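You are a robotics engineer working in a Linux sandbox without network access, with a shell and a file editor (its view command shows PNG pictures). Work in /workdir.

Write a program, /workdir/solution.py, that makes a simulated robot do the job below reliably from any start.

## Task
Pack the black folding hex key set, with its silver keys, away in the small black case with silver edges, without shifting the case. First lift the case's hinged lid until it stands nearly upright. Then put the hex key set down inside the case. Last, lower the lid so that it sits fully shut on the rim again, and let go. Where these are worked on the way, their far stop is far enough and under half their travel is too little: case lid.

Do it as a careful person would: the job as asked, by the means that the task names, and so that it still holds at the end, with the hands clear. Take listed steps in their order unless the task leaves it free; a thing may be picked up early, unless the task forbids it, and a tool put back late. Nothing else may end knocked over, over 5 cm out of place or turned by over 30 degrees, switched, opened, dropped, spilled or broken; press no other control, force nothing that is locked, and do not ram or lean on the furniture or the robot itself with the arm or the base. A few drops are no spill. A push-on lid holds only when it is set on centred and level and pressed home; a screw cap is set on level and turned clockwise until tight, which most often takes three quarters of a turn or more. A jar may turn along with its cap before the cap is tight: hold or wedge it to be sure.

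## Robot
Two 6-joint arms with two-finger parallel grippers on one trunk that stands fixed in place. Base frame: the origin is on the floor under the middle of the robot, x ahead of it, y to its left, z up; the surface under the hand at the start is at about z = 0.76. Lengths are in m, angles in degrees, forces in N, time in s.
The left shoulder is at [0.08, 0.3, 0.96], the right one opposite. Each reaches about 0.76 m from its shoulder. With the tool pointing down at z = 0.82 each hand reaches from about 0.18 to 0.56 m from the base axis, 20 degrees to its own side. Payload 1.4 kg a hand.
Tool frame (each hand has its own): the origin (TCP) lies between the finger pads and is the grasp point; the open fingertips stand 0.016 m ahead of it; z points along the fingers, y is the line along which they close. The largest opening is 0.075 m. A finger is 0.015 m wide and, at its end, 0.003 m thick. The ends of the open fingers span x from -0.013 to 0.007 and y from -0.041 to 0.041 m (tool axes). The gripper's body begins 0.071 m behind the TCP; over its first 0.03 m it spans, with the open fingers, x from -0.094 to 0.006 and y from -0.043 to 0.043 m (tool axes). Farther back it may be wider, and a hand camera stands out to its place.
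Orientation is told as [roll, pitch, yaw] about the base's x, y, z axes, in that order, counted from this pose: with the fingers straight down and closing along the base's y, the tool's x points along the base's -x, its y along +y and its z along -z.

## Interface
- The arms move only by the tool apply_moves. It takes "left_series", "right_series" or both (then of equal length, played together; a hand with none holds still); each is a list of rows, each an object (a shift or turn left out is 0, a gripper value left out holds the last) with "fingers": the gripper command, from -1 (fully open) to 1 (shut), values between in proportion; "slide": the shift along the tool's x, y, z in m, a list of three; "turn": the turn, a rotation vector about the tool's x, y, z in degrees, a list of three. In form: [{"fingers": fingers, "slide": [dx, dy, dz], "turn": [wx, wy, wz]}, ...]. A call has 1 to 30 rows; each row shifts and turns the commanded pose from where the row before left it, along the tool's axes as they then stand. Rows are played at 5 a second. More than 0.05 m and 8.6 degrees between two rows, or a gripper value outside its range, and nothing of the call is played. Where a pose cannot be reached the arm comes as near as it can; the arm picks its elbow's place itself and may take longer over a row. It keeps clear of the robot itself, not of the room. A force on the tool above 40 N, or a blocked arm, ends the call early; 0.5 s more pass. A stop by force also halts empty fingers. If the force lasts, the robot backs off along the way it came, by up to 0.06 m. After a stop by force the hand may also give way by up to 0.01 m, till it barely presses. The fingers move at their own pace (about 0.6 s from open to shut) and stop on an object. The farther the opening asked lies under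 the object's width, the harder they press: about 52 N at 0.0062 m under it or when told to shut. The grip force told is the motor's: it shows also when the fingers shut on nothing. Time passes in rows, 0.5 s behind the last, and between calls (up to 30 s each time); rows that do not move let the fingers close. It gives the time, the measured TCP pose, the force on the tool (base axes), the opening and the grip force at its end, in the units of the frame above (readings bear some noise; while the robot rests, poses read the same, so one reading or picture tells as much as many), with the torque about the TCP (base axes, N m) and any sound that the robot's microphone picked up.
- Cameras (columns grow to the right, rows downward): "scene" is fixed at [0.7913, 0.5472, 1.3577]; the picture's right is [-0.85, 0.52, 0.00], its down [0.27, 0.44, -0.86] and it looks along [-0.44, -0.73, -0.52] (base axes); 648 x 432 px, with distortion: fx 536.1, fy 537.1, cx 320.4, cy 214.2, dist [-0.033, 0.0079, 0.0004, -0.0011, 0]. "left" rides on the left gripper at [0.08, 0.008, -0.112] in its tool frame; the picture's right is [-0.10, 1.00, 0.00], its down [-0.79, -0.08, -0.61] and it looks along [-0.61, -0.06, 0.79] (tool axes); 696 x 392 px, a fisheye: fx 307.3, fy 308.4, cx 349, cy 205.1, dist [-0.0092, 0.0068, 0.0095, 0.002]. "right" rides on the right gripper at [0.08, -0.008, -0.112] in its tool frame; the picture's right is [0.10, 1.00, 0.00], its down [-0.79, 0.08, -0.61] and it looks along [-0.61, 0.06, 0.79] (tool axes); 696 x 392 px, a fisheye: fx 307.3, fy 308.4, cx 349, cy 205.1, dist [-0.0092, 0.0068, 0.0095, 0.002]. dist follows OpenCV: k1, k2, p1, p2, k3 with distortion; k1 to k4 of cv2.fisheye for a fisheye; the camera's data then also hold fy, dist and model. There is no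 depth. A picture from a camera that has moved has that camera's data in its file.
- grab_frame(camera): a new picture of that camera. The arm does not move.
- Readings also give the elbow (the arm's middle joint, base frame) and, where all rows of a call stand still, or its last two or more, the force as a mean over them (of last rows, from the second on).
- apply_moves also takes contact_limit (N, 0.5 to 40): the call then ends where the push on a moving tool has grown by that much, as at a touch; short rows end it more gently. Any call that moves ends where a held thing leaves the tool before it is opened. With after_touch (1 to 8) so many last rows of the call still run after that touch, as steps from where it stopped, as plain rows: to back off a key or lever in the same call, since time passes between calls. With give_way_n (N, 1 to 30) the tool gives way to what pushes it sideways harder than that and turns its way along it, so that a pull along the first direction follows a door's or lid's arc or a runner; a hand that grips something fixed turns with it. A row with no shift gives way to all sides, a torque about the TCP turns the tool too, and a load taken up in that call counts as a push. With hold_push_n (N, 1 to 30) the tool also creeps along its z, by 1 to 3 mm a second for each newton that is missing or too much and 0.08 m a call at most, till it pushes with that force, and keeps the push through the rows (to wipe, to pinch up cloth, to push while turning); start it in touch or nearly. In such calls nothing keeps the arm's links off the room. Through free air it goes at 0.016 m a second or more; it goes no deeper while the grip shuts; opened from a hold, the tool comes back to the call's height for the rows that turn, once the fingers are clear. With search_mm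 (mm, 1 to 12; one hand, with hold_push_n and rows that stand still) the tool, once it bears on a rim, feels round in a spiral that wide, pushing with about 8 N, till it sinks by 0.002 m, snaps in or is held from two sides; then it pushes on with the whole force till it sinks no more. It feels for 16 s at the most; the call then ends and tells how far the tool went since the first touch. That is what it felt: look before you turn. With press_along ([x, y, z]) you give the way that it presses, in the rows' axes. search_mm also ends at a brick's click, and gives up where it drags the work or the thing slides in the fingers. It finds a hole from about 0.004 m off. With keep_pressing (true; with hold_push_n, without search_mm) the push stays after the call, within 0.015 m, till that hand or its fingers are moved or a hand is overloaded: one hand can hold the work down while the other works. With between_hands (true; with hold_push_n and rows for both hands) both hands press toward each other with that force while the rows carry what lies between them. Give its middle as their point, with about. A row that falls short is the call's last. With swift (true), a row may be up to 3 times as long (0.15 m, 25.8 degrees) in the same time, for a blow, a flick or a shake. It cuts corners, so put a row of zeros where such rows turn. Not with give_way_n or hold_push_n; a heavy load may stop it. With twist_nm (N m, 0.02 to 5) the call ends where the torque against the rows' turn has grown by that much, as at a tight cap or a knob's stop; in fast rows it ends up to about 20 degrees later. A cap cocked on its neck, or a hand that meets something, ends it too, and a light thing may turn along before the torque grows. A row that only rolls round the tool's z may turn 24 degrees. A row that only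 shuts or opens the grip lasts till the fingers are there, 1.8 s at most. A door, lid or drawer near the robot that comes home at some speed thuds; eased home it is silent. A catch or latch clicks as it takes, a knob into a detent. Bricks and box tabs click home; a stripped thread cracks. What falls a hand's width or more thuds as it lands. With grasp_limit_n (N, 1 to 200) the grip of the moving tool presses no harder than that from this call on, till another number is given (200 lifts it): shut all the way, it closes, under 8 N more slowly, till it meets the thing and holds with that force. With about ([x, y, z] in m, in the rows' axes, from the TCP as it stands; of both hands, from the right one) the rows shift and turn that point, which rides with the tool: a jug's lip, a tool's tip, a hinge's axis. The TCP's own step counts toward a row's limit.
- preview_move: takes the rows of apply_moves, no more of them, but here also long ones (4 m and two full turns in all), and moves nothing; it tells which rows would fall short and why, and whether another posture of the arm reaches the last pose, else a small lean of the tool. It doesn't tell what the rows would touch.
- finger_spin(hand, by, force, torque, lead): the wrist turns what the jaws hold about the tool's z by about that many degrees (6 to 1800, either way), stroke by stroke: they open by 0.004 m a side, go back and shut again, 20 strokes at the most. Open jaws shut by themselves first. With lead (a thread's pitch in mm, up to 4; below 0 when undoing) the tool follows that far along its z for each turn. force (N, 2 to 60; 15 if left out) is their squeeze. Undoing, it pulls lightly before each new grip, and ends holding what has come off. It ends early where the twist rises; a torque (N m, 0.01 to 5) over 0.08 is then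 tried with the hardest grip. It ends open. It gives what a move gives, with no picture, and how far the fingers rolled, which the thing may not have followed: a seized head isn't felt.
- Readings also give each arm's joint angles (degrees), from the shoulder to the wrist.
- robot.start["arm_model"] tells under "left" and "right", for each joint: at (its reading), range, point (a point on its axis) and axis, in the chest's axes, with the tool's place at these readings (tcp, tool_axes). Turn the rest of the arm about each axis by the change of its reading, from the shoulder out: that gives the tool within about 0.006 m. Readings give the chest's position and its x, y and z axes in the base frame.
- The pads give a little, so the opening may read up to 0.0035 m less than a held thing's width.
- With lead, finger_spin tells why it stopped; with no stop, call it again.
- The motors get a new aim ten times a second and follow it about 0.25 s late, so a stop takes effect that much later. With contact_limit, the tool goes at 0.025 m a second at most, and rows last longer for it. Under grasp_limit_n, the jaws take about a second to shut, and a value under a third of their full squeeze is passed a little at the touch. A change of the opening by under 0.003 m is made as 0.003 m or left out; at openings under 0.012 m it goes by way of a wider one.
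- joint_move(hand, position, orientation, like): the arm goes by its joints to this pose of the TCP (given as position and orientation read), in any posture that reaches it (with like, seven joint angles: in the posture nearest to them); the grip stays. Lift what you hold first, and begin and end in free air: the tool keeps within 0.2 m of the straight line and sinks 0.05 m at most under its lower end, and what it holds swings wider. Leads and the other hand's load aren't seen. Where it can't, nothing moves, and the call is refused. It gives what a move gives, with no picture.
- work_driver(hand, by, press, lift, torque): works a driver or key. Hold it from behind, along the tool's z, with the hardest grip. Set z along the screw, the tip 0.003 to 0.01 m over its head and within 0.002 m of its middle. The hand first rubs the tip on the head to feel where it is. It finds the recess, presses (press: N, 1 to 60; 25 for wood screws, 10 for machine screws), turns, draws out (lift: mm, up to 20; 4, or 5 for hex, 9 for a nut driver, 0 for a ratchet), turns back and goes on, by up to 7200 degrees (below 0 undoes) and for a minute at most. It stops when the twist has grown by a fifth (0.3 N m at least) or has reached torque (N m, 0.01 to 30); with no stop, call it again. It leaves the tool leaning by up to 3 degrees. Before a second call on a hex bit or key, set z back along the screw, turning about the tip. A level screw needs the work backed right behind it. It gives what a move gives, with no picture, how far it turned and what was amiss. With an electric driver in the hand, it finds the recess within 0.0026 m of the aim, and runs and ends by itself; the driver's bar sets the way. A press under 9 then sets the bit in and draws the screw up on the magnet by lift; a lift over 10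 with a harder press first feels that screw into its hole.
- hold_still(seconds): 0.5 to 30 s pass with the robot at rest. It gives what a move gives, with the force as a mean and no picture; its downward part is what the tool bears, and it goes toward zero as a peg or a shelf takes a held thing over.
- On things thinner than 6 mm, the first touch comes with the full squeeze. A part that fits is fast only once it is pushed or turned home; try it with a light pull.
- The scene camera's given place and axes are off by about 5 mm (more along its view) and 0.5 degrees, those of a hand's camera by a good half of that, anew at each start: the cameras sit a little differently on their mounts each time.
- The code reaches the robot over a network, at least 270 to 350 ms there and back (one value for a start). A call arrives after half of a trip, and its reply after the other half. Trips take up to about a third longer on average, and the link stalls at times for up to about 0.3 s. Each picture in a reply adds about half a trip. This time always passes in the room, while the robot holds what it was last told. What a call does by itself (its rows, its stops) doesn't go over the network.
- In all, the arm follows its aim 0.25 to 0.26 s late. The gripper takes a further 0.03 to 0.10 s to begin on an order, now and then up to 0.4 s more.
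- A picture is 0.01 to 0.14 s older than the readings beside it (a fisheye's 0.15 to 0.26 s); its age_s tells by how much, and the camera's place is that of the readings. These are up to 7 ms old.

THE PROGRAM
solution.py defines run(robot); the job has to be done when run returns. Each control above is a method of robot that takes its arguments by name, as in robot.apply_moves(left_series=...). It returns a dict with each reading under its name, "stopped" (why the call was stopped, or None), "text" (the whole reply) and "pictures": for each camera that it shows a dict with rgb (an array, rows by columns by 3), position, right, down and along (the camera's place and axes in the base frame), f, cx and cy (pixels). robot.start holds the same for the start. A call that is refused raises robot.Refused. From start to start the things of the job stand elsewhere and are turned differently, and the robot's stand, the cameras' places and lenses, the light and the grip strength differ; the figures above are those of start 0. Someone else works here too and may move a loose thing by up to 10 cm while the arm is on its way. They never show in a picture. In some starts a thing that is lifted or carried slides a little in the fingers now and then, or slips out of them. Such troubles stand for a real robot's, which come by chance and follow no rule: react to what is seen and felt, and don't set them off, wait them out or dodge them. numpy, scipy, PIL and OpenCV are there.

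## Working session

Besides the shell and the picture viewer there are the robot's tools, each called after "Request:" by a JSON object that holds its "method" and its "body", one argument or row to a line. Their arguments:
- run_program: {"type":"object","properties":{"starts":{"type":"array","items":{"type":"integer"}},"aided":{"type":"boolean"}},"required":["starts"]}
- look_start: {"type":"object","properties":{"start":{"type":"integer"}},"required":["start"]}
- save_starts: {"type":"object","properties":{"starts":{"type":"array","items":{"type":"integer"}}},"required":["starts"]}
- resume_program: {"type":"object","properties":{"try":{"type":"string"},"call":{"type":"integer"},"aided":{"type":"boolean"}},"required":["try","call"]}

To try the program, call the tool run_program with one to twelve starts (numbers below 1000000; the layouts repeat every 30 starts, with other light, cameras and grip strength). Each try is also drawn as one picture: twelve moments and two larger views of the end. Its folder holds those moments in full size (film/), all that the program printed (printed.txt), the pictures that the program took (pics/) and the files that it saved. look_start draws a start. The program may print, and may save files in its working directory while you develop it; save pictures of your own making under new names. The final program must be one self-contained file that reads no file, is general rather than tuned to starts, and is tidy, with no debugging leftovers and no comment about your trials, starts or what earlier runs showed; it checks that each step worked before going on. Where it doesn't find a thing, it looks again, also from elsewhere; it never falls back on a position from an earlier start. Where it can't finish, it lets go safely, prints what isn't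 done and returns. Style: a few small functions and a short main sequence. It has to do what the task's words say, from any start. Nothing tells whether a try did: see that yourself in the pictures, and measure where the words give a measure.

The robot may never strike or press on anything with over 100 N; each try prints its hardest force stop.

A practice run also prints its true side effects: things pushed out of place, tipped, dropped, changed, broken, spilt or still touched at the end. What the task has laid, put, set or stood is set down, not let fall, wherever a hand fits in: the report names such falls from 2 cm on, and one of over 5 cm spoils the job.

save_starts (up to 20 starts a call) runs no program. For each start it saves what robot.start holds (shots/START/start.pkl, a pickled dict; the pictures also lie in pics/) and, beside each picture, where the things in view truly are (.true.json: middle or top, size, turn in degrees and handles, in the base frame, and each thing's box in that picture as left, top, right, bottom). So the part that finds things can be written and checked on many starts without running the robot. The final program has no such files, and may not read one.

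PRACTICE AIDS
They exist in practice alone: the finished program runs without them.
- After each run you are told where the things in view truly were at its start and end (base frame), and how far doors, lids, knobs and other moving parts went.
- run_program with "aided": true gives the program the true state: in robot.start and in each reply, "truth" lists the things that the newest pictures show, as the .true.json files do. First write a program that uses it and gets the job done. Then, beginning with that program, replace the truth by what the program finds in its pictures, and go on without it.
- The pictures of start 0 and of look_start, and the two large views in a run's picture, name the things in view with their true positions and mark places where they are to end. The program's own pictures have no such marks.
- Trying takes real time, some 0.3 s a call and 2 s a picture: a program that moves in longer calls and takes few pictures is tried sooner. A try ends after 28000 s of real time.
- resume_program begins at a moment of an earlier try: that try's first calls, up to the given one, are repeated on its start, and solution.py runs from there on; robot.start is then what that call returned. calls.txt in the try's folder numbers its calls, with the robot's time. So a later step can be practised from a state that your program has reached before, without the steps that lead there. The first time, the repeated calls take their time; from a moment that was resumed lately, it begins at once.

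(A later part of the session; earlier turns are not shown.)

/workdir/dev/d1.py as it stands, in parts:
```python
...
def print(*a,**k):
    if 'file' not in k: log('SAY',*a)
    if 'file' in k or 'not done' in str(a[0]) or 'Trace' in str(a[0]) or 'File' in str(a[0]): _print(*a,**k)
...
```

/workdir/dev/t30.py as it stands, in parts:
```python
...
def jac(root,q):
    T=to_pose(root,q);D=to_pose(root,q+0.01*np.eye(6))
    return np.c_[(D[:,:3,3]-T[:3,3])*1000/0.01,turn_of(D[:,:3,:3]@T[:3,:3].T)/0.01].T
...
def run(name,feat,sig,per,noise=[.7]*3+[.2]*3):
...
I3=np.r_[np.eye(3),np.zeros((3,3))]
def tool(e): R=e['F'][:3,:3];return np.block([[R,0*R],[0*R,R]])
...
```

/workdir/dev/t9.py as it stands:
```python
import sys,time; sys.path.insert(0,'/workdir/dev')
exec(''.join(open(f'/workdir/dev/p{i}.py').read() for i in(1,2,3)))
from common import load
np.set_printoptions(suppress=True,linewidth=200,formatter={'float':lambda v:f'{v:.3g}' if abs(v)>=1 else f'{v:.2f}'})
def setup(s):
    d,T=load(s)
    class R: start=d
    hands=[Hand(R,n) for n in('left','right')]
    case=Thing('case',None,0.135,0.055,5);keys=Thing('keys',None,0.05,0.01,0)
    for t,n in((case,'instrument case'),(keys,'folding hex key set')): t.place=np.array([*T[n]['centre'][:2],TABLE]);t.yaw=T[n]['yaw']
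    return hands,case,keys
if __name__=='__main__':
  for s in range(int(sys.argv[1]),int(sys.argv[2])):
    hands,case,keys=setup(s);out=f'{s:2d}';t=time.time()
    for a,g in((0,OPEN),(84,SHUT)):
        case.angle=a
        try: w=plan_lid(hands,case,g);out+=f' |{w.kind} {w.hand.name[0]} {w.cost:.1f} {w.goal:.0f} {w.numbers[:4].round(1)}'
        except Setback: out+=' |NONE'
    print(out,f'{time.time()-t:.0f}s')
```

```bash
cd /workdir; cat dev/p4.py; cat dev/d1.py
```

```text
# ---------------------------------------------------------------- the job

LID_ANGLES = [0, 12, 25, 40, 55, 70, 84]
ROLLS = [0, 90, -90, 180]
AWKWARD = 14  # a cost of putting the set in above which a better grasp is sought


class Bench:
    """The two hands and the two things, with the ways to get about and to look for them."""

    def __init__(self, robot):
        self.robot, self.hands = robot, [Hand(robot, name) for name in ('left', 'right')]
        self.case = Thing('case', lambda T, a: [(BODY, T), (LID, T @ hinged(a))], 0.135, 0.055, 5)
        self.keys = Thing('hex key set', lambda T, a: [(KEYS, T @ rolled(a))], 0.05, 0.01, 0)
        self.tried, self.alarms = [], 0  # in the present step: the strokes begun, and the close looks that failed
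        self.released = False  # whether the hex key set has left the fingers over the case

    def travel(self, hand, goal):
        """Takes a hand to joint angles, once the other one is out of the way."""
        for mover, q in [(other, PARKED) for other in self.hands if other is not hand] + [(hand, goal)]:
            if norm(mover.aim - q) > 0.1:
                for corner in [q] if self.case.place is None else plan_path(mover, q, self.case):
                    mover.jump(corner)

    def park(self):
        self.travel(self.hands[1], PARKED)

    def hiding(self, thing):
        """What stands in the way of a look at a thing."""
        if thing is self.case:
            return []
        return [([slab(HIDDEN, (0, RIM), 0.004)], self.case.pose), ([slab(HIDDEN, (RIM, LID_TOP), 0.004)], self.case.pose @ hinged(self.case.angle))]

    def scene(self):
        self.park()
        return Picture(self.robot.grab_frame(camera='scene')['pictures']['scene'])

    def views(self):
        """Pictures to search, with their doubt and mask: of the whole scene, then of the hands' cameras from several places."""
        yield self.scene(), 0.5, []
        for shoulder, elbow, pitch in ((-5, 95, 45), (20, 65, 50)):
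            for heading in (45, 20):
                for hand in self.hands:
                    self.travel(hand, np.array([-hand.side * heading, shoulder, elbow, pitch, 0, 0]))
                    yield hand.picture(), 3, hand.mask()

    def spot(self, thing, pic, doubt, mask):
        """Searches one picture for a thing."""
        score, x = max((thing.search(pic, angle, doubt, mask + self.hiding(thing)) for angle in thing.angles), key=lambda result: result[0])
        if score < (0.55 if thing is self.case else 0.68):
            return False
        thing.place, thing.yaw, thing.angle = x[:3], x[3], x[7]
        return True

    def find(self, thing):
        if not any(self.spot(thing, *view) for view in self.views()):
            raise Setback(f'the {thing.name} was not found')

    def survey(self, hand, thing, near=None):
        """Measures a thing with a hand's camera; if it has gone from its place, finds it anew and has the step start again."""
        if hand.load is None and near is not None:
            hand.grip(WIDE)
        self.travel(hand, plan_view(hand, thing, self.case, hand.read if near is None else hand.joints(near)))
        if (hand.look(thing, 0.012, thing.angles if hand.load is None else [thing.angle], self.hiding(thing)) or 0) < SEEN:
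            self.find(thing)
            raise Setback(f'the {thing.name} was not where it had been')

    def confirm(self, hand, thing):
        """Measures a thing once more from close by. Less is asked of such a look each time that it has sent the hand back."""
        score = hand.look(thing, 0.003, [thing.angle], self.hiding(thing))
        if score is not None and score < SEEN - 0.12 * self.alarms:
            self.alarms += 1
            raise Setback(f'the {thing.name} was not clearly seen from close by')

    def recover(self):
        """Notes a lost load, frees the fingers and draws the hands back from their work."""
        for hand in self.hands:
            if hand.load is not None and hand.gap < 0.012:
                self.released = over_case(self.case, place(hand.pose() @ hand.load, KEYS_MIDDLE), 0.03)[0]
                hand.load, self.keys.angles = None, ROLLS
            if hand.load is None and 0.012 < hand.gap < PINCH_GAP:
                hand.grip(PINCH_GAP)
            while hand.way_out:
                hand.move(hand.way_out.pop(), 0.01)


def find_things(bench):
    """Finds both things, and notes where other things lie that must not be taken for the hex key set later."""
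    case, keys = bench.case, bench.keys
    bench.find(case)
    bench.find(keys)
    pic, both = bench.scene(), bench.hiding(keys) + [(KEYS_MASK, keys.pose @ shift(0.012 * k)) for k in (X, -X, Y, -Y)]
    keys.may_be = lambda at: on_top(at) & ~over_case(case, at, 0.01) & (pic.covered(at, both) | ~pic.shows(pic.wood == 0, at))
    return True


def swing(work):
    """Carries the lid along its arc in steps, each one aimed a little beyond where the hand has got to."""
    case, hand = work.case, work.hand
    for _ in range(int(abs(work.goal - case.angle) / 6) + 5):
        angle = case.angle + np.clip(work.goal - case.angle, -6, 6)
        hand.way_out = [work.pose(angle, 0.035)]
        hand.move(work.pose(angle), 0.003)
        case.angle = over(work.progress())
        if abs(work.goal - case.angle) < 1.5:
            return


def turn_lid(bench, goal, tolerance):
    """Turns the lid toward the goal in one stroke; tells whether it is then seen to be there."""
    case = bench.case
    work = plan_lid(bench.hands, case, goal, bench.tried)
    hand = work.hand
    bench.tried.append((work.kind, hand))
    bench.survey(hand, case, work.pose(case.angle))
    if abs(case.angle - work.start) > 10:
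        return abs(case.angle - over(goal)) < tolerance
    work = LidWork(work.kind, hand, case, case.angle, work.goal)
    if work.cost > NO_PLAN:
        raise Setback('the lid is out of reach')
    hand.grip(work.gap)
    bench.travel(hand, hand.joints(work.pose(case.angle, 0.04)))
    hand.way_out = [hand.pose()]
    for away in (0.025, 0.013):
        hand.move(work.pose(case.angle, away))
        bench.confirm(hand, case)
        work.adjust()
    hand.move(work.pose(case.angle, 0.007), 0.004, tries=2)
    hand.move(work.pose(case.angle, -0.001), 0.003)
    case.angles = LID_ANGLES
    if work.kind == 'pinch':
        hand.grip(0, force=12)
        if not 0.016 < hand.gap < 0.024:
            raise Setback('the fingers missed the tab')
    swing(work)
    bench.recover()
    bench.survey(hand, case)
    return abs(case.angle - over(goal)) < tolerance


def take_keys(bench, hand, x):
    """Takes the hex key set up with this grasp."""
    case, keys = bench.case, bench.keys

    def above(height):
        return shift(height * Z) @ pick_pose(keys.pose, keys.angle, x)

    if pick_cost(hand, case, keys.pose, keys.angle, x[None])[0] > NO_PLAN:
        raise Setback('the hex key set is out of reach')
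    hand.grip(PICK_GAP)
    bench.travel(hand, hand.joints(above(0.05)))
    hand.way_out = [hand.pose()]
    for height in (0.04, 0.025):
        hand.move(above(height), tries=2)
        bench.confirm(hand, keys)
    hand.move(above(0), 0.004, tries=2)
    hand.grip(0, force=40)
    if not 0.015 < hand.gap < 0.036:
        raise Setback('the fingers missed the hex key set')
    hand.load, hand.rest, keys.place = held(keys.angle, x), hand.pose(), None
    bench.recover()


def lay_back(bench):
    """Sets what a hand holds down on the top, at its resting place."""
    for hand in bench.hands:
        if hand.load is not None:
            bench.travel(hand, hand.joints(RAISED @ hand.rest))
            hand.way_out = [RAISED @ hand.rest]
            hand.move(hand.rest, 0.004, tries=2)
            hand.grip(PICK_GAP)
            hand.load = None
            bench.recover()


def lay_handy(bench):
    """Where no grasp takes the set well into the case, moves it to a bare place from which one does."""
    case, keys = bench.case, bench.keys
    if keys.place is not None and (direct := plan_pick(bench.hands, keys, case)[0]) > AWKWARD:
        cost, hand, x, lying = plan_regrasp(bench.hands, keys, case, bench.scene())
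        if cost < direct / 2:
            bench.survey(hand, keys, pick_pose(keys.pose, keys.angle, x))
            lying[2, 3] = keys.place[2]
            take_keys(bench, hand, x)
            hand.rest = pick_pose(lying, keys.angle, x[:4] * [1, 1, 1, 0])
    lay_back(bench)
    return True


def pick_keys(bench):
    """Takes the hex key set up with the hand and the grasp that suit the case best."""
    case, keys = bench.case, bench.keys
    if keys.place is None:
        bench.find(keys)
    _, x, hand = plan_pick(bench.hands, keys, case)
    bench.survey(hand, keys, pick_pose(keys.pose, keys.angle, x))
    take_keys(bench, hand, plan_pick([hand], keys, case)[1])
    return hand


def lower_keys(bench, hand):
    """Lowers the held set as deep into the case as the hand gets, and lets go."""
    case = bench.case

    def plan(bounds):
        hand.look_at_load()
        x = cheapest(lambda x: placing_cost(hand, case, hand.load, x), *bounds, 10000)[1]
        down, above, _ = placing(case, hand.load, x[None])
        lowest = place(inv(case.pose) @ down[0] @ hand.load, KEYS_POINTS)[:, 2].min()
        if strain(hand.joints(np.r_[down, above])).max() > NO_PLAN or lowest > RIM + 0.01:
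            lay_back(bench)
            raise Setback('the set cannot be put in as it is held')
        return x, down[0], above[0]

    x, down, above = plan(PLACINGS)
    bench.survey(hand, case, above)
    x, down, above = plan(PLACINGS)
    bench.travel(hand, hand.joints(HOVER @ above))
    for pose in HOVER, np.eye(4):
        hand.move(pose @ above, tries=2)
        bench.confirm(hand, case)
        x, down, above = plan(around(x, *PLACINGS))
    hand.way_out = [HOVER @ above]
    for share in 0, 0.5, 1:
        hand.move(above + share * (down - above), 0.004, tries=2)
    if hand.gap < 0.012:
        raise Setback('the set has slipped out')
    hand.grip(RELEASE_GAP)
    hand.load, bench.keys.angles, bench.released = None, ROLLS, True
    bench.recover()


def put_keys(bench):
    """Puts the hex key set into the case; tells whether it is then gone from the top."""
    if not bench.released:
        if bench.case.angle < OPEN - 12:
            lay_back(bench)
            turn_lid(bench, OPEN, 6)
            return False
        lower_keys(bench, next((hand for hand in bench.hands if hand.load is not None), None) or pick_keys(bench))
    bench.released = not bench.spot(bench.keys, *next(bench.views()))
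    return bench.released


def clear_hands(bench):
    lay_back(bench)
    bench.park()
    return True


def attempt(bench, task, step, *arguments):
    """Repeats a step until it has been seen to work; tells whether it has."""
    bench.tried, bench.alarms = [], 0
    for _ in range(8):
        try:
            bench.recover()
            if step(bench, *arguments):
                return True
        except Setback as setback:
            print(f'{task}: {setback}')
    return False


STEPS = [('finding the things', find_things), ('opening the lid', turn_lid, OPEN, 6), ('laying the hex key set ready', lay_handy),
         ('putting the hex key set in', put_keys), ('shutting the lid', turn_lid, SHUT, 2.5)]


def run(robot):
    bench, steps = Bench(robot), list(STEPS)
    while steps and attempt(bench, *steps[0]):
        steps.pop(0)
    if not attempt(bench, 'clearing the hands', clear_hands):
        steps.append(('clearing the hands',))
    if steps:
        print('not done:', ', '.join(step[0] for step in steps))

# ======== debugging wrapper
import pickle, time, traceback
np.set_printoptions(suppress=True,linewidth=200,formatter={'float':lambda v:f'{v:.1f}'})
VIEWS=[];LAST={};FIRST={};LOG=open('log.txt','w')
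def log(*a):
    print(f"[{LAST.get('n',0)}]",*a,file=LOG,flush=True)
def draw(pic,scene,size=400,gamma=0.6,span=3,text=''):
    e=Outline(pic,scene)
    if len(e.plane)<2:
        im=cv2.resize(pic.data['rgb'][:,:,::-1].copy(),(size,size));cv2.putText(im,text,(4,14),0,0.5,(255,255,0),1);return im
    uv,normal=e.pixels(scene);off,clear=e.offsets(uv,normal,span)
    m=(uv.min(0)+uv.max(0))/2;S=min(size*0.75/np.ptp(uv,axis=0).max(),5)
    M=np.array([[S,0,size/2-m[0]*S],[0,S,size/2-m[1]*S]])
    im=cv2.warpAffine(pic.data['rgb'][:,:,::-1].copy(),M,(size,size),flags=cv2.INTER_CUBIC)
    im=(255*(im/255.)**gamma).astype(np.uint8)
    for a,o,c in zip(uv*S+M[:,2],off,clear): cv2.circle(im,tuple(int(round(v)) for v in a),1,(0,255,0) if c>0.5 and abs(o)<1.2 else (255,0,0),-1)
    cv2.putText(im,text,(4,14),0,0.5,(255,255,0),1)
    return im
def sheet():
    ims=list(VIEWS)
    while len(ims)%6: ims.append(ims[0]*0)
    cv2.imwrite('views.png',np.vstack([np.hstack(ims[i:i+6]) for i in range(0,len(ims),6)]))
def tr(n): return LAST.get('truth',{}).get(n)
def state():
    c,l,k=tr('instrument case'),tr('case lid'),tr('folding hex key set')
    if not c or not l: return ''
    f=FIRST.setdefault('c',c)
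    s=f"lid {l['now']:.0f} case {((np.array(c['centre'])-f['centre'])*1000@rot(Z,f['yaw']))} y{c['yaw']-f['yaw']:.0f}"
    if k: s+=f" hex {((np.array(k['centre'])-c['centre'])*1000@rot(Z,c['yaw']))+[0,0,45]} y{(k['yaw']-c['yaw']+180)%360-180:.0f} t{k['tilt']}"
    return s
class Spy:
    def __init__(self,robot): self.r=robot;self.start=robot.start;self.Refused=robot.Refused
    def __getattr__(self,n):
        def f(**k):
            try: r=getattr(self.r,n)(**k)
            except self.Refused as e: LAST['n']=LAST.get('n',0)+1;log('REFUSED',n,e);raise
            LAST['n']=LAST.get('n',0)+1
            if 'truth' in r: LAST.setdefault('truth',{}).update({t['name']:t for t in r['truth']})
            if n!='grab_frame': LAST['reply']=r
            else: LAST['pic']=r['pictures'][k['camera']]
            if r.get('stopped'): log('STOP',r['stopped'])
            if 'short' in r.get('text','') or 'sound' in r.get('text','').lower(): log('TEXT',[l for l in r['text'].split('\n') if 'short' in l or 'sound' in l.lower()])
            return r
        return f
_best_fit=best_fit;FITS=[]
def best_fit(pic,model,*a,**k):
    r=_best_fit(pic,model,*a,**k);FITS.append((r[0],r[1],pic,model,a[0]));return r
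def shown(tag):
    if not FITS: log(tag,'out of view',state());return
    q,x,pic,model,prior=max(FITS,key=lambda f:f[0]);others=sorted((round(f[0],2) for f in FITS),reverse=True)[1:2];FITS.clear()
    VIEWS.append(draw(pic,model(x),320,text=f"{LAST['n']} {tag} {q:.2f}"))
    d=(x-prior)*([1e3]*3+[1]*(len(x)-3))
    log(tag,f'q{q:.2f}',d,f'a{x[-1]:.1f}' if len(x)==8 else '',state())
def wrap(cls,name,after):
    old=getattr(cls,name)
    def new(self,*a,**k):
        r=old(self,*a,**k);after(self,r,*a,**k);return r
    setattr(cls,name,new)
LOOKS=[];_look=Hand.look
def _keep(h,t,d,angles,others=()):
    rec=dict(hand={k:np.copy(v) if isinstance(v,np.ndarray) else v for k,v in vars(h).items() if k not in('robot','way_out')},thing=(t.name,t.place.copy(),t.yaw,t.angle),doubt=d,angles=list(angles),others=[T for _,T in others])
    r=_look(h,t,d,angles,others);rec.update(n=LAST['n'],data={k:v for k,v in LAST['pic'].items() if k!='rgb'},truth=dict(LAST.get('truth',{})),score=r,after=(t.place.copy(),t.yaw,t.angle));LOOKS.append(rec);return r
Hand.look=_keep
wrap(Hand,'look',lambda h,r,t,d,*a,**k:shown(f'{h.name[0]} {t.name[:4]} {d*1000:.0f}'))
wrap(Hand,'look_at_load',lambda h,r:shown(f'{h.name[0]} load'))
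wrap(Hand,'grip',lambda h,r,g,**k:log(h.name[0],'grip',g,k,'->',h.gap,state()))
wrap(Hand,'move',lambda h,r,T,*a,**k:log('  move',(h.pose()-T)[:3,3]*1000,f'{h.gap*1000:.1f}',np.array(LAST['reply'][h.name+'_force']),state()))
wrap(Bench,'travel',lambda b,r,h,q:log(h.name[0],'travel',q.round(),(h.read-q).round(1)))
def _searched(t,r,pic,angle,doubt,mask):
    log('search',t.name,angle,f'q{r[0]:.2f}',None if r[1] is None else r[1]*[1e3,1e3,1e3,1,1,1,1,1])
    if r[1] is not None: VIEWS.append(draw(pic,t.model(lambda v:about(rot(v),pic.eye),mask)(r[1]),320,text=f"{LAST['n']} search {r[0]:.2f}"))
wrap(Thing,'search',_searched)
_plan_lid=plan_lid
def plan_lid(*a):
    w=_plan_lid(*a);log('plan',w.kind,w.hand.name,f'{w.cost:.1f}',w.goal,w.numbers);return w
_plan_pick=plan_pick
def plan_pick(h,k,c):
    r=_plan_pick(h,k,c);log('pickplan',r[2].name,f'{r[0]:.1f}',r[1]*[1e3,1,1,1,1,1,1,1e3,1e3]);return r
_plan_regrasp=plan_regrasp
def plan_regrasp(*a):
    r=_plan_regrasp(*a);log('regrasp',f'{r[0]:.1f}',r[1].name,r[2]*[1e3,1,1,1,1e3,1e3,1]);return r
_lower=lower_keys
def lower_keys(b,h):
    _lower(b,h);pic=h.picture();log('inside',LAST['n'],state())
    pickle.dump(dict(pose=pic.pose,data=pic.data,case=(b.case.place,b.case.yaw,b.case.angle),tool=h.pose(),gap=h.gap,truth=LAST.get('truth')),open('inside.pkl','wb'))
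_placing=placing
def placing(case,load,x):
    r=_placing(case,load,x)
    if len(x)==1:
        L=inv(case.pose)@r[0][0]@load;s=f"{x[0]*[1,1,1,1e3,1e3]} low {place(L,KEYS_POINTS)[:,2].min()*1e3:.0f} mid {place(L,KEYS_MIDDLE)[0]*1e3}"
        if LAST.get('pl')!=s: log('placing',s);LAST['pl']=s
    return r
JL=[]
def _jl(kind):
    def f(h,r,*a,**k): JL.append((h.name,kind,h.aim.copy(),h.read.copy(),np.array(a[0][-1] if kind=='f' else a[0]),np.r_[LAST['reply'][h.name+'_force'],LAST['reply'][h.name+'_wrist_torque']],h.gap,h.load is not None))
    return f
wrap(Hand,'follow',_jl('f'));wrap(Hand,'jump',_jl('j'))
_print=print
def print(*a,**k):
    if 'file' not in k: log('SAY',*a)
    if 'file' in k or 'not done' in str(a[0]) or 'Trace' in str(a[0]) or 'File' in str(a[0]): _print(*a,**k)
_run=run
def run(robot):
    try: _run(Spy(robot))
    except Exception: print(traceback.format_exc()[-600:])
    log('end',state());sheet();pickle.dump(JL,open('joints.pkl','wb'));pickle.dump(LOOKS,open('looks.pkl','wb'))
```

```bash
cd /workdir/dev; ls; echo ---; cat t27.py; echo ---; cat t28.py; echo ---; cat t23.py; echo ---; cat t30.py; echo ---; cat rs.py; ls ../runs; ls ../runs/019*
```

```text
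arm.py
build.py
common.py
d1.py
dbg.py
dims0.pkl
dims1.pkl
e1.py
e2.py
e3.py
e4.py
find.py
fing.pkl
fing2.pkl
jl.py
jl2.py
kin.py
lay.py
lib0.py
models.py
mont.py
old
ov.py
p1.py
p2.py
p3.py
p4.py
rs.py
sl.py
sub.py
t1.pkl
t1.py
t10.py
t11.py
t12.py
t13.py
t14.py
t15.py
t16.py
t17.py
t18.py
t19.py
t2.py
t20.py
t21.py
t22.py
t23.py
t24.py
t25.py
t26.py
t27.py
t28.py
t29.py
t3.py
t30.py
t4.py
t5.py
t6.py
t7.py
t8.py
t9.py
tiles.py
vis.py
x1.py
x2.py
---
# replay the looks of runs with the present look()
import t23
from t23 import *
np.set_printoptions(formatter={'float':lambda v:f'{v:.1f}'})
def replay(run,verbose=False):
    errs={e['n']:e for e in pickle.load(open(run+'/errs.pkl','rb'))}
    things={'case':Thing('case',CASE,0.135,0.055,5),'hex key set':Thing('hex key set',lambda T,a:[(KEYS,T@rolled(a))],0.05,0.01,0)}
    hands={};after={};out=[]
    for r,d,h0 in looks(run):
        h=hands.setdefault(h0.name,h0)
        if h is h0: h.offsets,h.looked_from=np.zeros(6),None
        for k in('read','gap','load','mount'): setattr(h,k,getattr(h0,k))
        def picture(d=d,h=h):
            p=Picture(d);p.pose=h.pose()@h.mount;return p
        h.picture=picture
        n,p,y,a=r['thing'];t=things[n]
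        if n not in after or norm(after[n][0]-p)>1e-9: t.place,t.yaw=p,y
        if n not in after or after[n][2]!=a: t.angle=a
        if h.load is not None and 'case lid' in r['truth']: t.angle=r['truth']['case lid']['now']-2
        after[n]=r['after'];c=things['case']
        others=[] if n=='case' else [([slab(HIDDEN,(0,RIM),0.004)],c.pose),([slab(HIDDEN,(RIM,LID_TOP),0.004)],c.pose@hinged(c.angle))]
        s=h.look(t,r['doubt'],r['angles'] if len(r['angles'])>1 and h.load is None else [t.angle],others)
        e=errs.get(r['n']);err=None
        if e and e['score']>0.65 and s:
            A=shift(e['x'][:3])@about(rot(e['x'][3:6]),e['F'][:3,3])@e['F']
            tip=place(inv(t.pose)@h.pose(),0.013*Z)[0]-place(inv(e['P']@frame(rot(Z,e['x'][6])))@A,0.013*Z)[0];err=tip*1e3
        da=t.angle-r['truth']['case lid']['now'] if n=='case' and 'case lid' in r['truth'] else 0
        out.append((r['n'],h.name[0],n[:4],r['doubt'],h.load is not None,r['score'],s,err,da,e and e['score']))
    return out
if __name__=='__main__':
  for run in sys.argv[1:]:
    o=replay('../runs/'+run);pickle.dump(o,open(f'/tmp/rep_{run}.pkl','wb'))
---
import pickle,glob,numpy as np
np.set_printoptions(formatter={'float':lambda v:f'{v:.1f}'})
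A=[]
for f in sorted(glob.glob('/tmp/rep_*.pkl')):
    for o in pickle.load(open(f,'rb')):
        n,h,t,d,ld,was,s,err,da,ts=o;A.append(o)
        if s is not None and (s<0.55 or abs(da)>4 or (err is not None and d<0.01 and np.linalg.norm(err)>5)): print(f[9:20],n,h,t,d,'L'*ld,f'{was or 0:.2f}>{s:.2f}/{ts or 0:.2f}',err,f'{da:.0f}')
for name,m in(('near',lambda o:o[3]<0.01 and not o[4]),('nearL',lambda o:o[3]<0.01 and o[4]),('far',lambda o:o[3]>0.01)):
    S=[o for o in A if m(o) and o[6] is not None and o[2]=='case']
    print(name,len(S),'was %.2f now %.2f'%(np.mean([o[5] or 0 for o in S]),np.mean([o[6] for o in S])),np.percentile([np.linalg.norm(o[7]) for o in S if o[7] is not None],[50,90,100]))
---
# true camera poses of looks -> errs.pkl
from t9 import *
import pickle,glob,json,os
CASE=lambda T,a:[(BODY,T),(LID,T@hinged(a))]
def looks(run):
    pics={}
    for f in glob.glob(run+'/pics/*.json'):
        j=json.load(open(f));pics[tuple(np.round(j['position'],4))+tuple(np.round(j['along'],3))]=f[:-5]+'.png'
    for r in pickle.load(open(run+'/looks.pkl','rb')):
        d=r['data'];key=np.r_[d['position'],d['along']];k=min(pics,key=lambda k:norm(np.array(k)-key))
        d=dict(d,rgb=cv2.imread(pics[k])[:,:,::-1].copy());h=Hand.__new__(Hand);vars(h).update(r['hand'])
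        for a in('load',):
            if getattr(h,a) is not None and np.ndim(getattr(h,a))==0: setattr(h,a,None)
        yield r,d,h
if __name__=='__main__':
  for run in sys.argv[1:]:
    out=[]
    for r,d,h in looks(run):
        T=r['truth']
        if r['thing'][0]!='case' or 'instrument case' not in T: continue
        c=T['instrument case'];P=frame(rot(Z,c['yaw']),[*c['centre'][:2],TABLE]);a=T['case lid']['now']
        pic=Picture(d);G=to_pose(h.root,h.read+getattr(h,'offsets',0));h.offsets=np.zeros(6);F=h.pose();pic.pose=F@h.mount;tw=getattr(h,'twist',G[:3,:3]@F[:3,:3].T)
        # x: error of tool (shift, turn about tcp), yaw, lid
        def model(x): return CASE(inv(shift(x[...,:3])@about(rot(x[...,3:6]),F[:3,3]))@P@frame(rot(Z,x[...,6])),a+x[...,7])+h.mask()
        starts=[np.r_[0,0,0,turn_of(tw),0,0],np.r_[(G-F)[:3,3]+P[:3,3]-r['after'][0],turn_of(tw),0,0]]
        if out and out[-1]['name']==h.name: starts.append(out[-1]['x'])
        e=Outline(pic,model(starts[0]),150)
        if e.size<30: continue
        C=starts[0]+RANDOM.normal(size=(6000,8))*[.008,.008,.012,2,2,2,0,0]
        sc=e.contrast(model(C),2,6);starts+=list(C[np.argsort(-sc)[:5]])
        q,x=best_fit(pic,model,np.zeros(8),[.015]*3+[5]*3+[.3,.4],starts,(14,10,7,5,3,2,2))
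        e=Outline(pic,model(x))
        if e.size<20: continue
        uv,nn=e.pixels(model(x));off,clear=e.offsets(uv,nn,2);u=np.array([1e-3]*3+[1]*5)
        J=((e.pixels(model(x+0.01*np.diag(u)))[0]-uv)*nn).sum(-1).T*100;w=clear/(1+(off/0.6)**2)**2
        out.append(dict(info=J.T*w@J,grad=J.T*w@off,count=e.size,angle=a,doubt=r['doubt'],name=h.name,n=r['n'],q=h.read,F=F,x=x,score=q,load=h.load is not None,root=h.root,mount=h.mount,given=h.given_mount,was=r['score'],P=P))
    pickle.dump(out,open(run+'/errs.pkl','wb'))
---
from t9 import *
import pickle,glob
np.set_printoptions(formatter={'float':lambda v:f'{v:.2f}'})
def jac(root,q):
    T=to_pose(root,q);D=to_pose(root,q+0.01*np.eye(6))
    return np.c_[(D[:,:3,3]-T[:3,3])*1000/0.01,turn_of(D[:,:3,:3]@T[:3,:3].T)/0.01].T
def grav(root,q,pt):
    D=to_pose(root,np.r_[[q],q+0.01*np.eye(6)]);z=place(D,np.array(pt))[:,0,2]
    return -(z[1:]-z[0])/np.radians(0.01)
sets=[]
for f in sorted(glob.glob('../runs/*/errs.pkl')):
    E=pickle.load(open(f,'rb'))
    for n in('left','right'):
        S=[e for e in E if e['name']==n and e['score']>0.62]
        for e in S:
            e['y']=e['x']*([1e3]*3+[1]*5);e['J']=jac(e['root'],e['q']);e['g']=grav(e['root'],e['q'],[-0.03,0,-0.11])
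            # the look as a measurement of the tool's error alone
            L=0.15*e['info']+np.diag([1e-4]*6+[1/.3**2,1/.4**2]);m=np.linalg.solve(L,0.15*(e['info']@e['y']+e['grad']))
            e['m'],e['C']=m[:6],inv(L)[:6,:6]
        if len(S)>=4: sets.append((f[8:19]+n[0],S))
K=len(sets)
def run(name,feat,sig,per,noise=[.7]*3+[.2]*3):
    nf,npr=len(sig),len(per);M=[];Y=[];W=[]
    for k,(_,S) in enumerate(sets):
      for e in S:
        m=np.zeros((6,nf+K*npr));m[:,:nf],m[:,nf+k*npr:nf+(k+1)*npr]=feat(e['J'],e['g'],e);w=np.linalg.cholesky(inv(e['C']+np.diag(noise)**2)).T
        M.append(w@m);Y.append(w@e['m']);W.append(w)
    M,Y=np.array(M),np.array(Y);pr=np.r_[sig,np.tile(per,K)];w=np.ones(len(M))
    for it in range(10):
        A=(M*np.sqrt(w)[:,None,None]).reshape(-1,M.shape[2]);x=np.linalg.solve(A.T@A+np.diag(1/pr**2),A.T@(Y*np.sqrt(w)[:,None]).ravel());R=Y-M@x;c=(R**2).sum(1);w=1/(1+c/8)
    print(f'{name:12s} cost {(8*np.log(1+c/8)).sum()+((x/pr)**2).sum():.0f} med {np.median(c):.1f} glob',x[:nf],'\n      per sd',x[nf:].reshape(K,npr).std(0))
    return x[:nf],x[nf:].reshape(K,npr),c
I3=np.r_[np.eye(3),np.zeros((3,3))]
def tool(e): R=e['F'][:3,:3];return np.block([[R,0*R],[0*R,R]])
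if __name__=='__main__':
  print(sum(len(S) for _,S in sets),K)
  run('wrist',lambda J,g,e:(J[:,3:],J[:,3:]),[1]*3,[2,2,5])
  run('wrist+xyz',lambda J,g,e:(J[:,3:],np.c_[J[:,3:],I3]),[1]*3,[2,2,5,5,5,5])
  run('off',lambda J,g,e:(J,J),[1]*6,[1]*3+[2,2,5])
  run('off+xyz',lambda J,g,e:(J,np.c_[J,I3]),[1]*6,[1]*3+[2,2,5,3,3,3])
  run('off+tool',lambda J,g,e:(np.c_[J,tool(e)],np.c_[J,tool(e)]),[1]*6+[3]*3+[1]*3,[1]*3+[2,2,5]+[1.5]*3+[.4]*3)
  run('sag',lambda J,g,e:(np.c_[J,J*g,J*g*e['load']],J),[1]*6+[20]*12,[1]*3+[2,2,5])
  run('play',lambda J,g,e:(np.c_[J,J*np.tanh(g/0.01)],J),[1]*6+[2]*6,[1]*3+[2,2,5])
  run('persag',lambda J,g,e:(np.c_[J,J*g],np.c_[J,(J*g)[:,1:5]]),[1]*6+[20]*6,[1]*3+[2,2,5]+[1,2,6,10])
  G,P,c=run('all',lambda J,g,e:(np.c_[J,tool(e),J*np.tanh(g/0.01)],np.c_[J,tool(e),(J*np.tanh(g/0.01))[:,4:]]),[1]*6+[3]*3+[1]*3+[2]*6,[1]*3+[2,2,5]+[1.5]*3+[.4]*3+[.5]*2)
  for (t,_),p in zip(sets,P): print(t,p[:6].round(1).tolist(),p[6:].round(1).tolist())
---
# short summary of runs: strokes, messages, placing and end
import sys,re,subprocess
for f in sys.argv[1:]:
    s=subprocess.run(['python3','/workdir/dev/sl.py',f],capture_output=True,text=True).stdout.strip().split('\n')
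    print(s[0],'|'.join(x.strip() for x in s[1:-1]));L=open(f+'/log.txt').read().split('\n');pl=''
    for i,l in enumerate(L):
        if 'placing' in l: pl=l
        if re.search('SAY (?!opening|shutting)|REFUSED|TEXT|regrasp',l): print('   ',l[:130])
        if 'grip 0.039' in l:
            b=re.search('lid .*',L[i-1]);a=re.search('lid .*',l);print('   ',pl,'\n       before',b and b[0],'\n       after ',a and a[0])
    print('   ',s[-1])
003_start16
004_start16
005_start14
006_start22
007_start21
008_start21
009_start3
010_start13
010_start18
011_start50
011_start8
012_start21
012_start23
013_start21
014_start21
015_start11
015_start21
015_start8
016_start21
016_start24
016_start25
016_start3
017_start0
017_start25
017_start29
017_start9
018_start20
018_start28
018_start6
018_start9
019_start20
019_start23
019_start25
019_start8
../runs/019_start20:
calls.txt
errs.pkl
film
film.png
inside.pkl
joints.pkl
log.txt
looks.pkl
pics
printed.txt
solution.py
views.png

../runs/019_start23:
calls.txt
errs.pkl
film
film.png
inside.pkl
joints.pkl
log.txt
looks.pkl
pics
printed.txt
solution.py
views.png

../runs/019_start25:
calls.txt
errs.pkl
film
film.png
inside.pkl
joints.pkl
log.txt
looks.pkl
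pics
printed.txt
solution.py
views.png

../runs/019_start8:
calls.txt
errs.pkl
film
film.png
joints.pkl
log.txt
looks.pkl
pics
printed.txt
solution.py
views.png
```

```bash
cd /workdir; python3 -c "import mujoco; print(mujoco.__version__)"; python3 -c "import pybullet"; pip list 2>/dev/null | head -50
```

```text
3.10.0Traceback (most recent call last):
  File "<string>", line 1, in <module>
    import pybullet
ModuleNotFoundError: No module named 'pybullet'
```

```bash
cd /workdir/dev; mkdir -p old/019; cp p?.py d1.py old/019/; cat t9.py; cat sub.py; cat build.py; ls ../runs/*/errs.pkl; export OMP_NUM_THREADS=1 OPENBLAS_NUM_THREADS=1; time python3 t30.py 2>&1 | tail -40
```

```text
import sys,time; sys.path.insert(0,'/workdir/dev')
exec(''.join(open(f'/workdir/dev/p{i}.py').read() for i in(1,2,3)))
from common import load
np.set_printoptions(suppress=True,linewidth=200,formatter={'float':lambda v:f'{v:.3g}' if abs(v)>=1 else f'{v:.2f}'})
def setup(s):
    d,T=load(s)
    class R: start=d
    hands=[Hand(R,n) for n in('left','right')]
    case=Thing('case',None,0.135,0.055,5);keys=Thing('keys',None,0.05,0.01,0)
    for t,n in((case,'instrument case'),(keys,'folding hex key set')): t.place=np.array([*T[n]['centre'][:2],TABLE]);t.yaw=T[n]['yaw']
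    return hands,case,keys
if __name__=='__main__':
  for s in range(int(sys.argv[1]),int(sys.argv[2])):
    hands,case,keys=setup(s);out=f'{s:2d}';t=time.time()
    for a,g in((0,OPEN),(84,SHUT)):
        case.angle=a
        try: w=plan_lid(hands,case,g);out+=f' |{w.kind} {w.hand.name[0]} {w.cost:.1f} {w.goal:.0f} {w.numbers[:4].round(1)}'
        except Setback: out+=' |NONE'
    print(out,f'{time.time()-t:.0f}s')
def sub(f,*pairs):
    s=open('/workdir/dev/'+f).read()
    for a,b in pairs:
        assert s.count(a)==1,(f,a,s.count(a))
        s=s.replace(a,b)
    open('/workdir/dev/'+f,'w').write(s)
import sys,re
out=''
for f in sys.argv[1:]:
    out+=re.sub(r'^from (vis|models|find|arm|plan|core) import \*\n','',open('/workdir/dev/'+f+'.py').read(),flags=re.M)+'\n'
open('/workdir/solution.py','w').write(out)
../runs/017_start0/errs.pkl
../runs/017_start25/errs.pkl
../runs/017_start29/errs.pkl
../runs/017_start9/errs.pkl
../runs/018_start20/errs.pkl
../runs/018_start28/errs.pkl
../runs/018_start6/errs.pkl
../runs/018_start9/errs.pkl
../runs/019_start20/errs.pkl
../runs/019_start23/errs.pkl
../runs/019_start25/errs.pkl
../runs/019_start8/errs.pkl
200 20
wrist        cost 2652 med 30.1 glob [1.08 0.04 -0.04] 
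      per sd [1.50 1.11 3.37]
wrist+xyz    cost 1489 med 7.4 glob [1.27 -0.09 -0.03] 
      per sd [2.06 1.04 3.50 6.94 4.55 2.00]
off          cost 1782 med 10.5 glob [0.10 0.91 -1.09 1.45 -0.10 0.01] 
      per sd [0.52 1.13 1.62 2.01 1.26 3.41]
off+xyz      cost 1379 med 6.4 glob [0.10 1.01 -1.18 1.61 -0.17 0.01] 
      per sd [0.45 0.48 0.61 2.06 1.19 3.43 5.23 2.67 1.92]
off+tool     cost 1491 med 6.3 glob [0.11 0.97 -1.19 1.57 -0.08 0.00 -0.88 0.20 0.34 0.14 0.03 -0.01] 
      per sd [0.50 0.97 1.39 2.00 1.12 3.37 1.36 0.65 2.14 0.30 0.29 0.04]
sag          cost 1741 med 9.4 glob [0.09 0.33 -0.90 1.53 -0.07 0.01 -0.00 0.99 -0.45 -0.07 3.50 0.63 -0.00 0.59 -1.42 0.50 -4.73 3.69] 
      per sd [0.51 1.15 1.58 1.99 1.23 3.39]
play         cost 1755 med 9.5 glob [0.09 0.20 -0.25 1.44 -0.08 -0.00 -0.00 0.78 -0.98 0.15 0.17 -0.01] 
      per sd [0.51 1.13 1.58 1.98 1.22 3.40]
persag       cost 1578 med 7.3 glob [0.13 0.26 -0.66 1.34 -0.13 0.03 -0.00 1.25 -1.35 2.28 2.37 0.12] 
      per sd [0.55 1.23 1.32 1.89 1.32 3.34 0.49 1.69 5.25 6.54]
all          cost 1416 med 5.8 glob [0.10 0.20 -0.27 1.62 -0.04 -0.00 -0.82 0.26 0.65 0.13 0.04 -0.03 -0.00 0.82 -1.10 0.13 0.11 -0.02] 
      per sd [0.50 0.97 1.31 1.92 1.14 3.35 1.42 0.64 2.01 0.30 0.30 0.04 0.22 0.15]
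017_start0/l [-0.1, 0.1, -0.1, 0.8, 1.2, 3.0] [-0.2, 0.6, 1.4, -0.3, 0.2, -0.0, -0.3, 0.1]
017_start25l [0.2, 0.7, -0.7, 2.6, -0.0, 1.5] [-0.3, -0.9, 0.8, 0.1, 0.4, 0.1, -0.1, -0.1]
017_start25r [-0.3, 2.0, -2.4, 4.0, -1.1, -2.7] [-2.0, -0.1, 3.5, -0.1, 0.4, -0.0, 0.0, -0.2]
017_start29l [1.0, 0.8, -0.2, 1.8, -0.5, 1.0] [-0.2, 0.7, 0.2, 0.2, 0.1, -0.0, 0.0, -0.0]
017_start29r [0.3, 0.8, -1.1, 1.1, -0.8, -3.0] [0.7, -0.1, 3.7, 0.2, 0.0, -0.0, -0.1, -0.1]
017_start9/r [0.0, -0.8, 1.2, -2.1, -0.2, -0.8] [1.8, -0.9, -3.2, -0.2, -0.5, 0.0, 0.1, 0.1]
018_start20l [-0.3, -0.5, 0.3, -0.6, 1.3, -5.2] [0.5, 0.0, 1.4, 0.1, -0.3, -0.0, 0.1, -0.2]
018_start20r [-0.5, -1.2, 1.9, -1.5, 1.3, 6.6] [-0.5, 0.7, -1.5, -0.3, 0.2, 0.0, 0.6, 0.0]
018_start28l [0.9, 0.2, -0.9, 1.5, -2.0, -0.0] [2.1, -0.3, -0.6, 0.2, 0.2, 0.0, -0.0, 0.0]
018_start28r [-0.2, 0.3, -0.6, 0.8, -0.1, -4.3] [-0.1, -0.5, 1.4, 0.0, -0.5, 0.0, -0.3, 0.1]
018_start6/l [0.3, -0.3, 1.0, -1.3, -0.8, 0.8] [-0.1, -0.2, -1.3, -0.3, -0.3, 0.0, -0.2, 0.1]
018_start6/r [0.7, -0.5, 0.5, -1.1, -1.3, -2.5] [0.9, 0.7, -0.3, -0.0, -0.2, -0.1, -0.0, 0.2]
018_start9/r [-0.1, -1.3, 1.5, -2.1, 0.0, -0.7] [2.3, 0.1, -1.1, 0.2, -0.5, -0.0, 0.3, -0.2]
019_start20l [0.0, -0.2, 0.3, -1.0, 0.8, -5.2] [-1.2, -0.6, -1.2, -0.1, -0.1, -0.0, -0.1, 0.3]
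019_start20r [-0.4, -1.2, 2.3, -1.8, 1.0, 6.8] [0.7, -0.5, -3.1, 0.1, 0.3, 0.1, 0.1, -0.1]
019_start23l [-0.8, -0.0, -0.7, 0.4, 1.8, 1.8] [0.8, -0.7, -1.0, -0.5, -0.2, 0.1, -0.0, 0.1]
019_start23r [-0.1, -1.3, 1.5, -1.1, -1.3, 3.9] [-1.8, -0.0, -1.7, 0.0, 0.4, 0.0, 0.3, 0.0]
019_start25l [0.6, 1.5, -2.4, 3.4, -0.4, 0.9] [0.3, 1.2, 1.7, 0.4, 0.0, -0.1, -0.3, -0.3]
019_start25r [-0.3, 1.8, -1.6, 3.5, -1.3, -2.4] [-3.9, 1.3, 3.2, 0.8, 0.4, -0.1, -0.2, 0.2]
019_start8/l [-0.9, -0.3, -0.1, -1.0, 2.1, 0.6] [-0.2, -0.5, -2.0, -0.5, -0.1, 0.0, 0.0, -0.1]
real	0m0.641s
user	0m0.554s
sys	0m0.069s
```

```bash
cd /workdir/dev; export OMP_NUM_THREADS=1 OPENBLAS_NUM_THREADS=1; cat > t31.py <<'E'
from t30 import *
np.set_printoptions(formatter={'float':lambda v:f'{v:.1f}'})
G,P,c=run('wrist+xyz',lambda J,g,e:(J[:,3:],np.c_[J[:,3:],I3]),[.001]*3,[3,3,5,15,15,15])
home=np.array([0,26.6,93-13.76,60.1,0,0])
for (t,S),p in zip(sets,P):
    J=jac(S[0]['root'],home);print(t,len(S),p,'at home',J[:3,3:]@p[:3]+p[3:])
G,P,c=run('off',lambda J,g,e:(J,J),[.001]*6,[2,3,3,3,3,5])
for (t,S),p in zip(sets,P):
    J=jac(S[0]['root'],home);print(t,len(S),p,'at home',J@p)
E
python3 t31.py
```

```text
wrist+xyz    cost 1409 med 7.5 glob [0.0 -0.0 -0.0] 
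      per sd [2.1 1.1 3.5 7.5 4.7 2.0]
017_start0/l 8 [2.1 1.3 2.9 4.2 -3.4 -3.2] at home [-4.6 2.6 -1.6]
017_start25l 5 [4.5 -0.8 1.6 12.7 0.6 -2.9] at home [-6.1 -0.4 0.4]
017_start25r 9 [5.5 -0.2 -2.7 17.7 0.6 -5.5] at home [-5.3 -2.2 -1.4]
017_start29l 4 [4.2 -0.2 0.1 11.4 -6.2 -2.3] at home [-6.3 -6.6 0.8]
017_start29r 11 [2.2 -1.2 -3.4 9.2 5.5 -2.4] at home [0.1 -0.4 -0.8]
017_start9/r 12 [-1.0 -0.2 -0.9 -4.3 0.3 -0.1] at home [-0.2 -1.0 -0.8]
018_start20l 23 [0.1 0.8 -4.9 0.8 -0.4 -0.6] at home [0.3 -1.7 -0.5]
018_start20r 15 [-0.1 0.4 7.3 -1.8 -5.9 -2.4] at home [-1.4 0.9 -2.5]
018_start28l 9 [2.1 -1.5 -0.7 7.6 7.7 -0.0] at home [-1.2 2.6 1.6]
018_start28r 12 [1.6 -0.3 -4.2 4.8 1.3 -3.1] at home [-2.1 -3.0 -1.9]
018_start6/l 8 [0.2 -0.6 0.5 1.9 2.5 -4.8] at home [0.9 1.2 -4.6]
018_start6/r 7 [0.2 -1.2 -3.0 -0.0 6.9 -0.7] at home [-0.7 1.0 -0.6]
018_start9/r 13 [-1.2 -0.4 -0.6 -5.5 0.9 0.3] at home [-0.7 -0.6 -0.5]
019_start20l 7 [-0.0 1.2 -5.3 0.1 1.0 -0.9] at home [0.2 0.4 -0.9]
019_start20r 7 [0.0 0.4 7.2 -2.7 -5.8 -3.3] at home [-2.9 1.0 -3.2]
019_start23l 10 [1.1 1.8 1.9 0.4 -9.1 1.0] at home [-4.0 -2.4 1.7]
019_start23r 5 [-0.0 -1.7 4.2 -5.6 1.4 -0.5] at home [-5.4 -0.3 -0.5]
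019_start25l 17 [4.0 -1.0 0.6 13.3 4.6 -4.9] at home [-3.3 2.1 -2.0]
019_start25r 8 [6.0 -0.9 -2.5 19.2 2.9 -5.1] at home [-6.1 -1.7 -0.6]
019_start8/l 10 [-0.4 2.1 0.7 -3.0 -8.3 0.5] at home [-1.6 -1.7 0.2]
off          cost 1661 med 9.9 glob [0.0 0.0 -0.0 0.0 -0.0 0.0] 
      per sd [0.5 1.6 2.6 2.9 1.3 3.4]
017_start0/l 8 [-0.0 1.4 -1.9 2.7 1.4 2.9] at home [-2.7 6.1 0.9 1.4 2.2 -2.9]
017_start25l 5 [0.4 2.5 -3.5 5.2 -0.4 1.5] at home [-5.8 2.3 2.4 -0.4 4.1 -1.1]
017_start25r 9 [-0.2 4.4 -7.3 8.7 -1.5 -2.3] at home [-2.6 -7.3 7.5 -1.5 5.8 2.1]
017_start29l 4 [1.1 2.3 -2.4 4.3 -0.8 1.0] at home [-7.9 4.8 -1.1 -0.8 4.1 0.1]
017_start29r 11 [0.5 2.4 -2.3 2.3 -1.0 -2.9] at home [-0.0 -2.1 -3.5 -1.1 2.3 3.4]
017_start9/r 12 [0.1 -0.3 0.3 -0.6 -0.3 -0.9] at home [0.9 -0.7 -0.1 -0.3 -0.5 1.0]
018_start20l 23 [0.0 0.5 -0.8 0.7 0.8 -4.9] at home [1.2 -1.4 0.7 0.8 0.3 4.9]
018_start20r 15 [-0.5 -0.9 2.4 -1.5 0.9 7.2] at home [-5.4 5.2 -4.5 0.9 0.0 -7.7]
018_start28l 9 [1.1 1.6 -2.9 3.8 -2.2 -0.0] at home [-2.5 -0.1 4.2 -2.2 2.5 1.1]
018_start28r 12 [0.0 1.4 -2.1 2.3 -0.6 -4.5] at home [-0.2 -4.9 1.0 -0.6 1.7 4.5]
018_start6/l 8 [0.3 0.6 -0.3 0.3 -0.7 0.7] at home [-0.7 0.2 -2.0 -0.7 0.6 -0.4]
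018_start6/r 7 [0.9 0.1 -0.0 -0.1 -1.3 -2.4] at home [0.4 -0.5 -0.7 -1.3 -0.0 3.2]
018_start9/r 13 [0.0 -0.8 1.4 -1.4 0.0 -0.7] at home [-0.4 -0.2 -1.3 0.0 -0.9 0.8]
019_start20l 7 [0.0 0.3 -0.4 0.3 1.3 -5.3] at home [0.6 -0.1 -0.1 1.3 0.2 5.3]
019_start20r 7 [-0.5 -1.0 2.5 -1.0 1.0 6.8] at home [-8.1 5.5 -4.0 1.1 0.5 -7.2]
019_start23l 10 [-0.8 1.0 -2.1 2.3 2.0 1.8] at home [0.3 2.5 3.5 2.0 1.2 -2.6]
019_start23r 5 [0.1 -0.9 2.1 -1.3 -1.3 4.5] at home [-4.7 0.4 -3.1 -1.3 -0.1 -4.3]
019_start25l 17 [0.5 3.7 -6.1 6.6 -0.6 1.0] at home [0.3 2.2 5.4 -0.6 4.3 -0.4]
019_start25r 8 [-0.3 3.2 -4.0 5.8 -1.7 -2.8] at home [-6.7 -8.6 0.4 -1.7 5.0 2.5]
019_start8/l 10 [-0.8 0.5 -1.2 0.7 2.2 0.6] at home [2.9 2.2 2.2 2.2 -0.0 -1.4]
```

```bash
cd /workdir/dev; export OMP_NUM_THREADS=1 OPENBLAS_NUM_THREADS=1; cat > t31.py <<'E'
from t30 import *
np.set_printoptions(formatter={'float':lambda v:f'{v:.1f}'})
home=np.array([0,26.6,93-13.76,60.1,0,0])
def H(e): J=jac(e['root'],home);J[3:]=0;return J
def RO(J): J=J.copy();J[:3]=0;return J
Z1=np.zeros((6,1))
run('A tool6',lambda J,g,e:(Z1,tool(e)),[1],[3,3,3,3,3,5])
run('B toolrot+xyz',lambda J,g,e:(Z1,np.c_[tool(e)[:,3:],I3]),[1],[3,3,5,3,3,3])
run('C wrist-home+xyz',lambda J,g,e:(Z1,np.c_[(J-H(e))[:,3:],I3]),[1],[3,2,4,3,3,2])
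run('C2 all-home+xyz',lambda J,g,e:(Z1,np.c_[(J-H(e)),I3]),[1],[.5,.7,.7,3,2,4,3,3,2])
run('D wrist+toolxyz',lambda J,g,e:(Z1,np.c_[J[:,3:],tool(e)[:,:3]]),[1],[3,2,4,10,10,10])
run('E wristrot+xyz',lambda J,g,e:(Z1,np.c_[RO(J)[:,3:],I3]),[1],[3,2,4,3,3,2])
run('E2 wristrot+off+xyz',lambda J,g,e:(Z1,np.c_[RO(J)[:,3:],J,I3]),[1],[3,2,4]+[.4]*6+[2,2,2])
run('E3 wristrot+off',lambda J,g,e:(Z1,np.c_[RO(J)[:,3:],J]),[1],[3,2,4]+[.4]*6)
run('E4 +glob',lambda J,g,e:(np.c_[J,tool(e),I3,J*np.tanh(g/0.01)],np.c_[RO(J)[:,3:],J,I3]),[1]*6+[3]*3+[1]*3+[3]*3+[1]*6,[3,2,4]+[.4]*6+[2,2,2])
run('C4 +glob',lambda J,g,e:(np.c_[J,tool(e),I3,J*np.tanh(g/0.01)],np.c_[J-H(e),I3]),[1]*6+[3]*3+[1]*3+[3]*3+[1]*6,[.5,.7,.7,3,2,4,2,2,2])
E
python3 t31.py
```

```text
A tool6      cost 2892 med 22.4 glob [0.0] 
      per sd [5.2 4.9 3.7 1.4 1.8 3.7]
B toolrot+xyz cost 2648 med 20.7 glob [0.0] 
      per sd [1.7 1.4 3.5 2.5 4.0 6.0]
C wrist-home+xyz cost 1452 med 7.2 glob [0.0] 
      per sd [2.1 1.0 3.5 2.0 1.8 1.1]
C2 all-home+xyz cost 1335 med 6.6 glob [0.0] 
      per sd [0.3 0.3 0.3 2.1 1.1 3.4 1.8 1.8 1.3]
D wrist+toolxyz cost 1988 med 12.7 glob [0.0] 
      per sd [1.8 0.9 3.4 3.0 3.0 5.0]
E wristrot+xyz cost 2470 med 16.8 glob [0.0] 
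      per sd [2.2 1.2 3.5 2.7 3.7 5.8]
E2 wristrot+off+xyz cost 1888 med 9.8 glob [0.0] 
      per sd [1.3 1.0 3.0 0.4 0.3 0.4 0.5 0.4 0.6 2.8 1.4 1.4]
E3 wristrot+off cost 2064 med 12.3 glob [0.0] 
      per sd [1.4 1.1 2.9 0.4 0.6 0.3 0.4 0.4 0.5]
E4 +glob     cost 1784 med 8.2 glob [-0.1 0.6 -0.2 0.7 0.1 -0.1 -0.4 -0.2 -0.4 -0.1 -0.0 -0.0 1.6 0.9 5.0 -0.0 0.6 -0.2 0.1 0.1 0.0] 
      per sd [1.3 1.0 2.9 0.3 0.4 0.3 0.6 0.4 0.6 2.9 1.5 1.3]
C4 +glob     cost 1262 med 5.4 glob [-0.0 0.4 -0.4 1.2 -0.1 -0.0 -0.1 0.3 -0.2 -0.1 -0.1 -0.1 0.6 0.3 2.6 0.0 0.4 -0.4 0.1 0.1 -0.0] 
      per sd [0.3 0.3 0.4 2.2 1.1 3.4 1.6 1.3 1.3]
```

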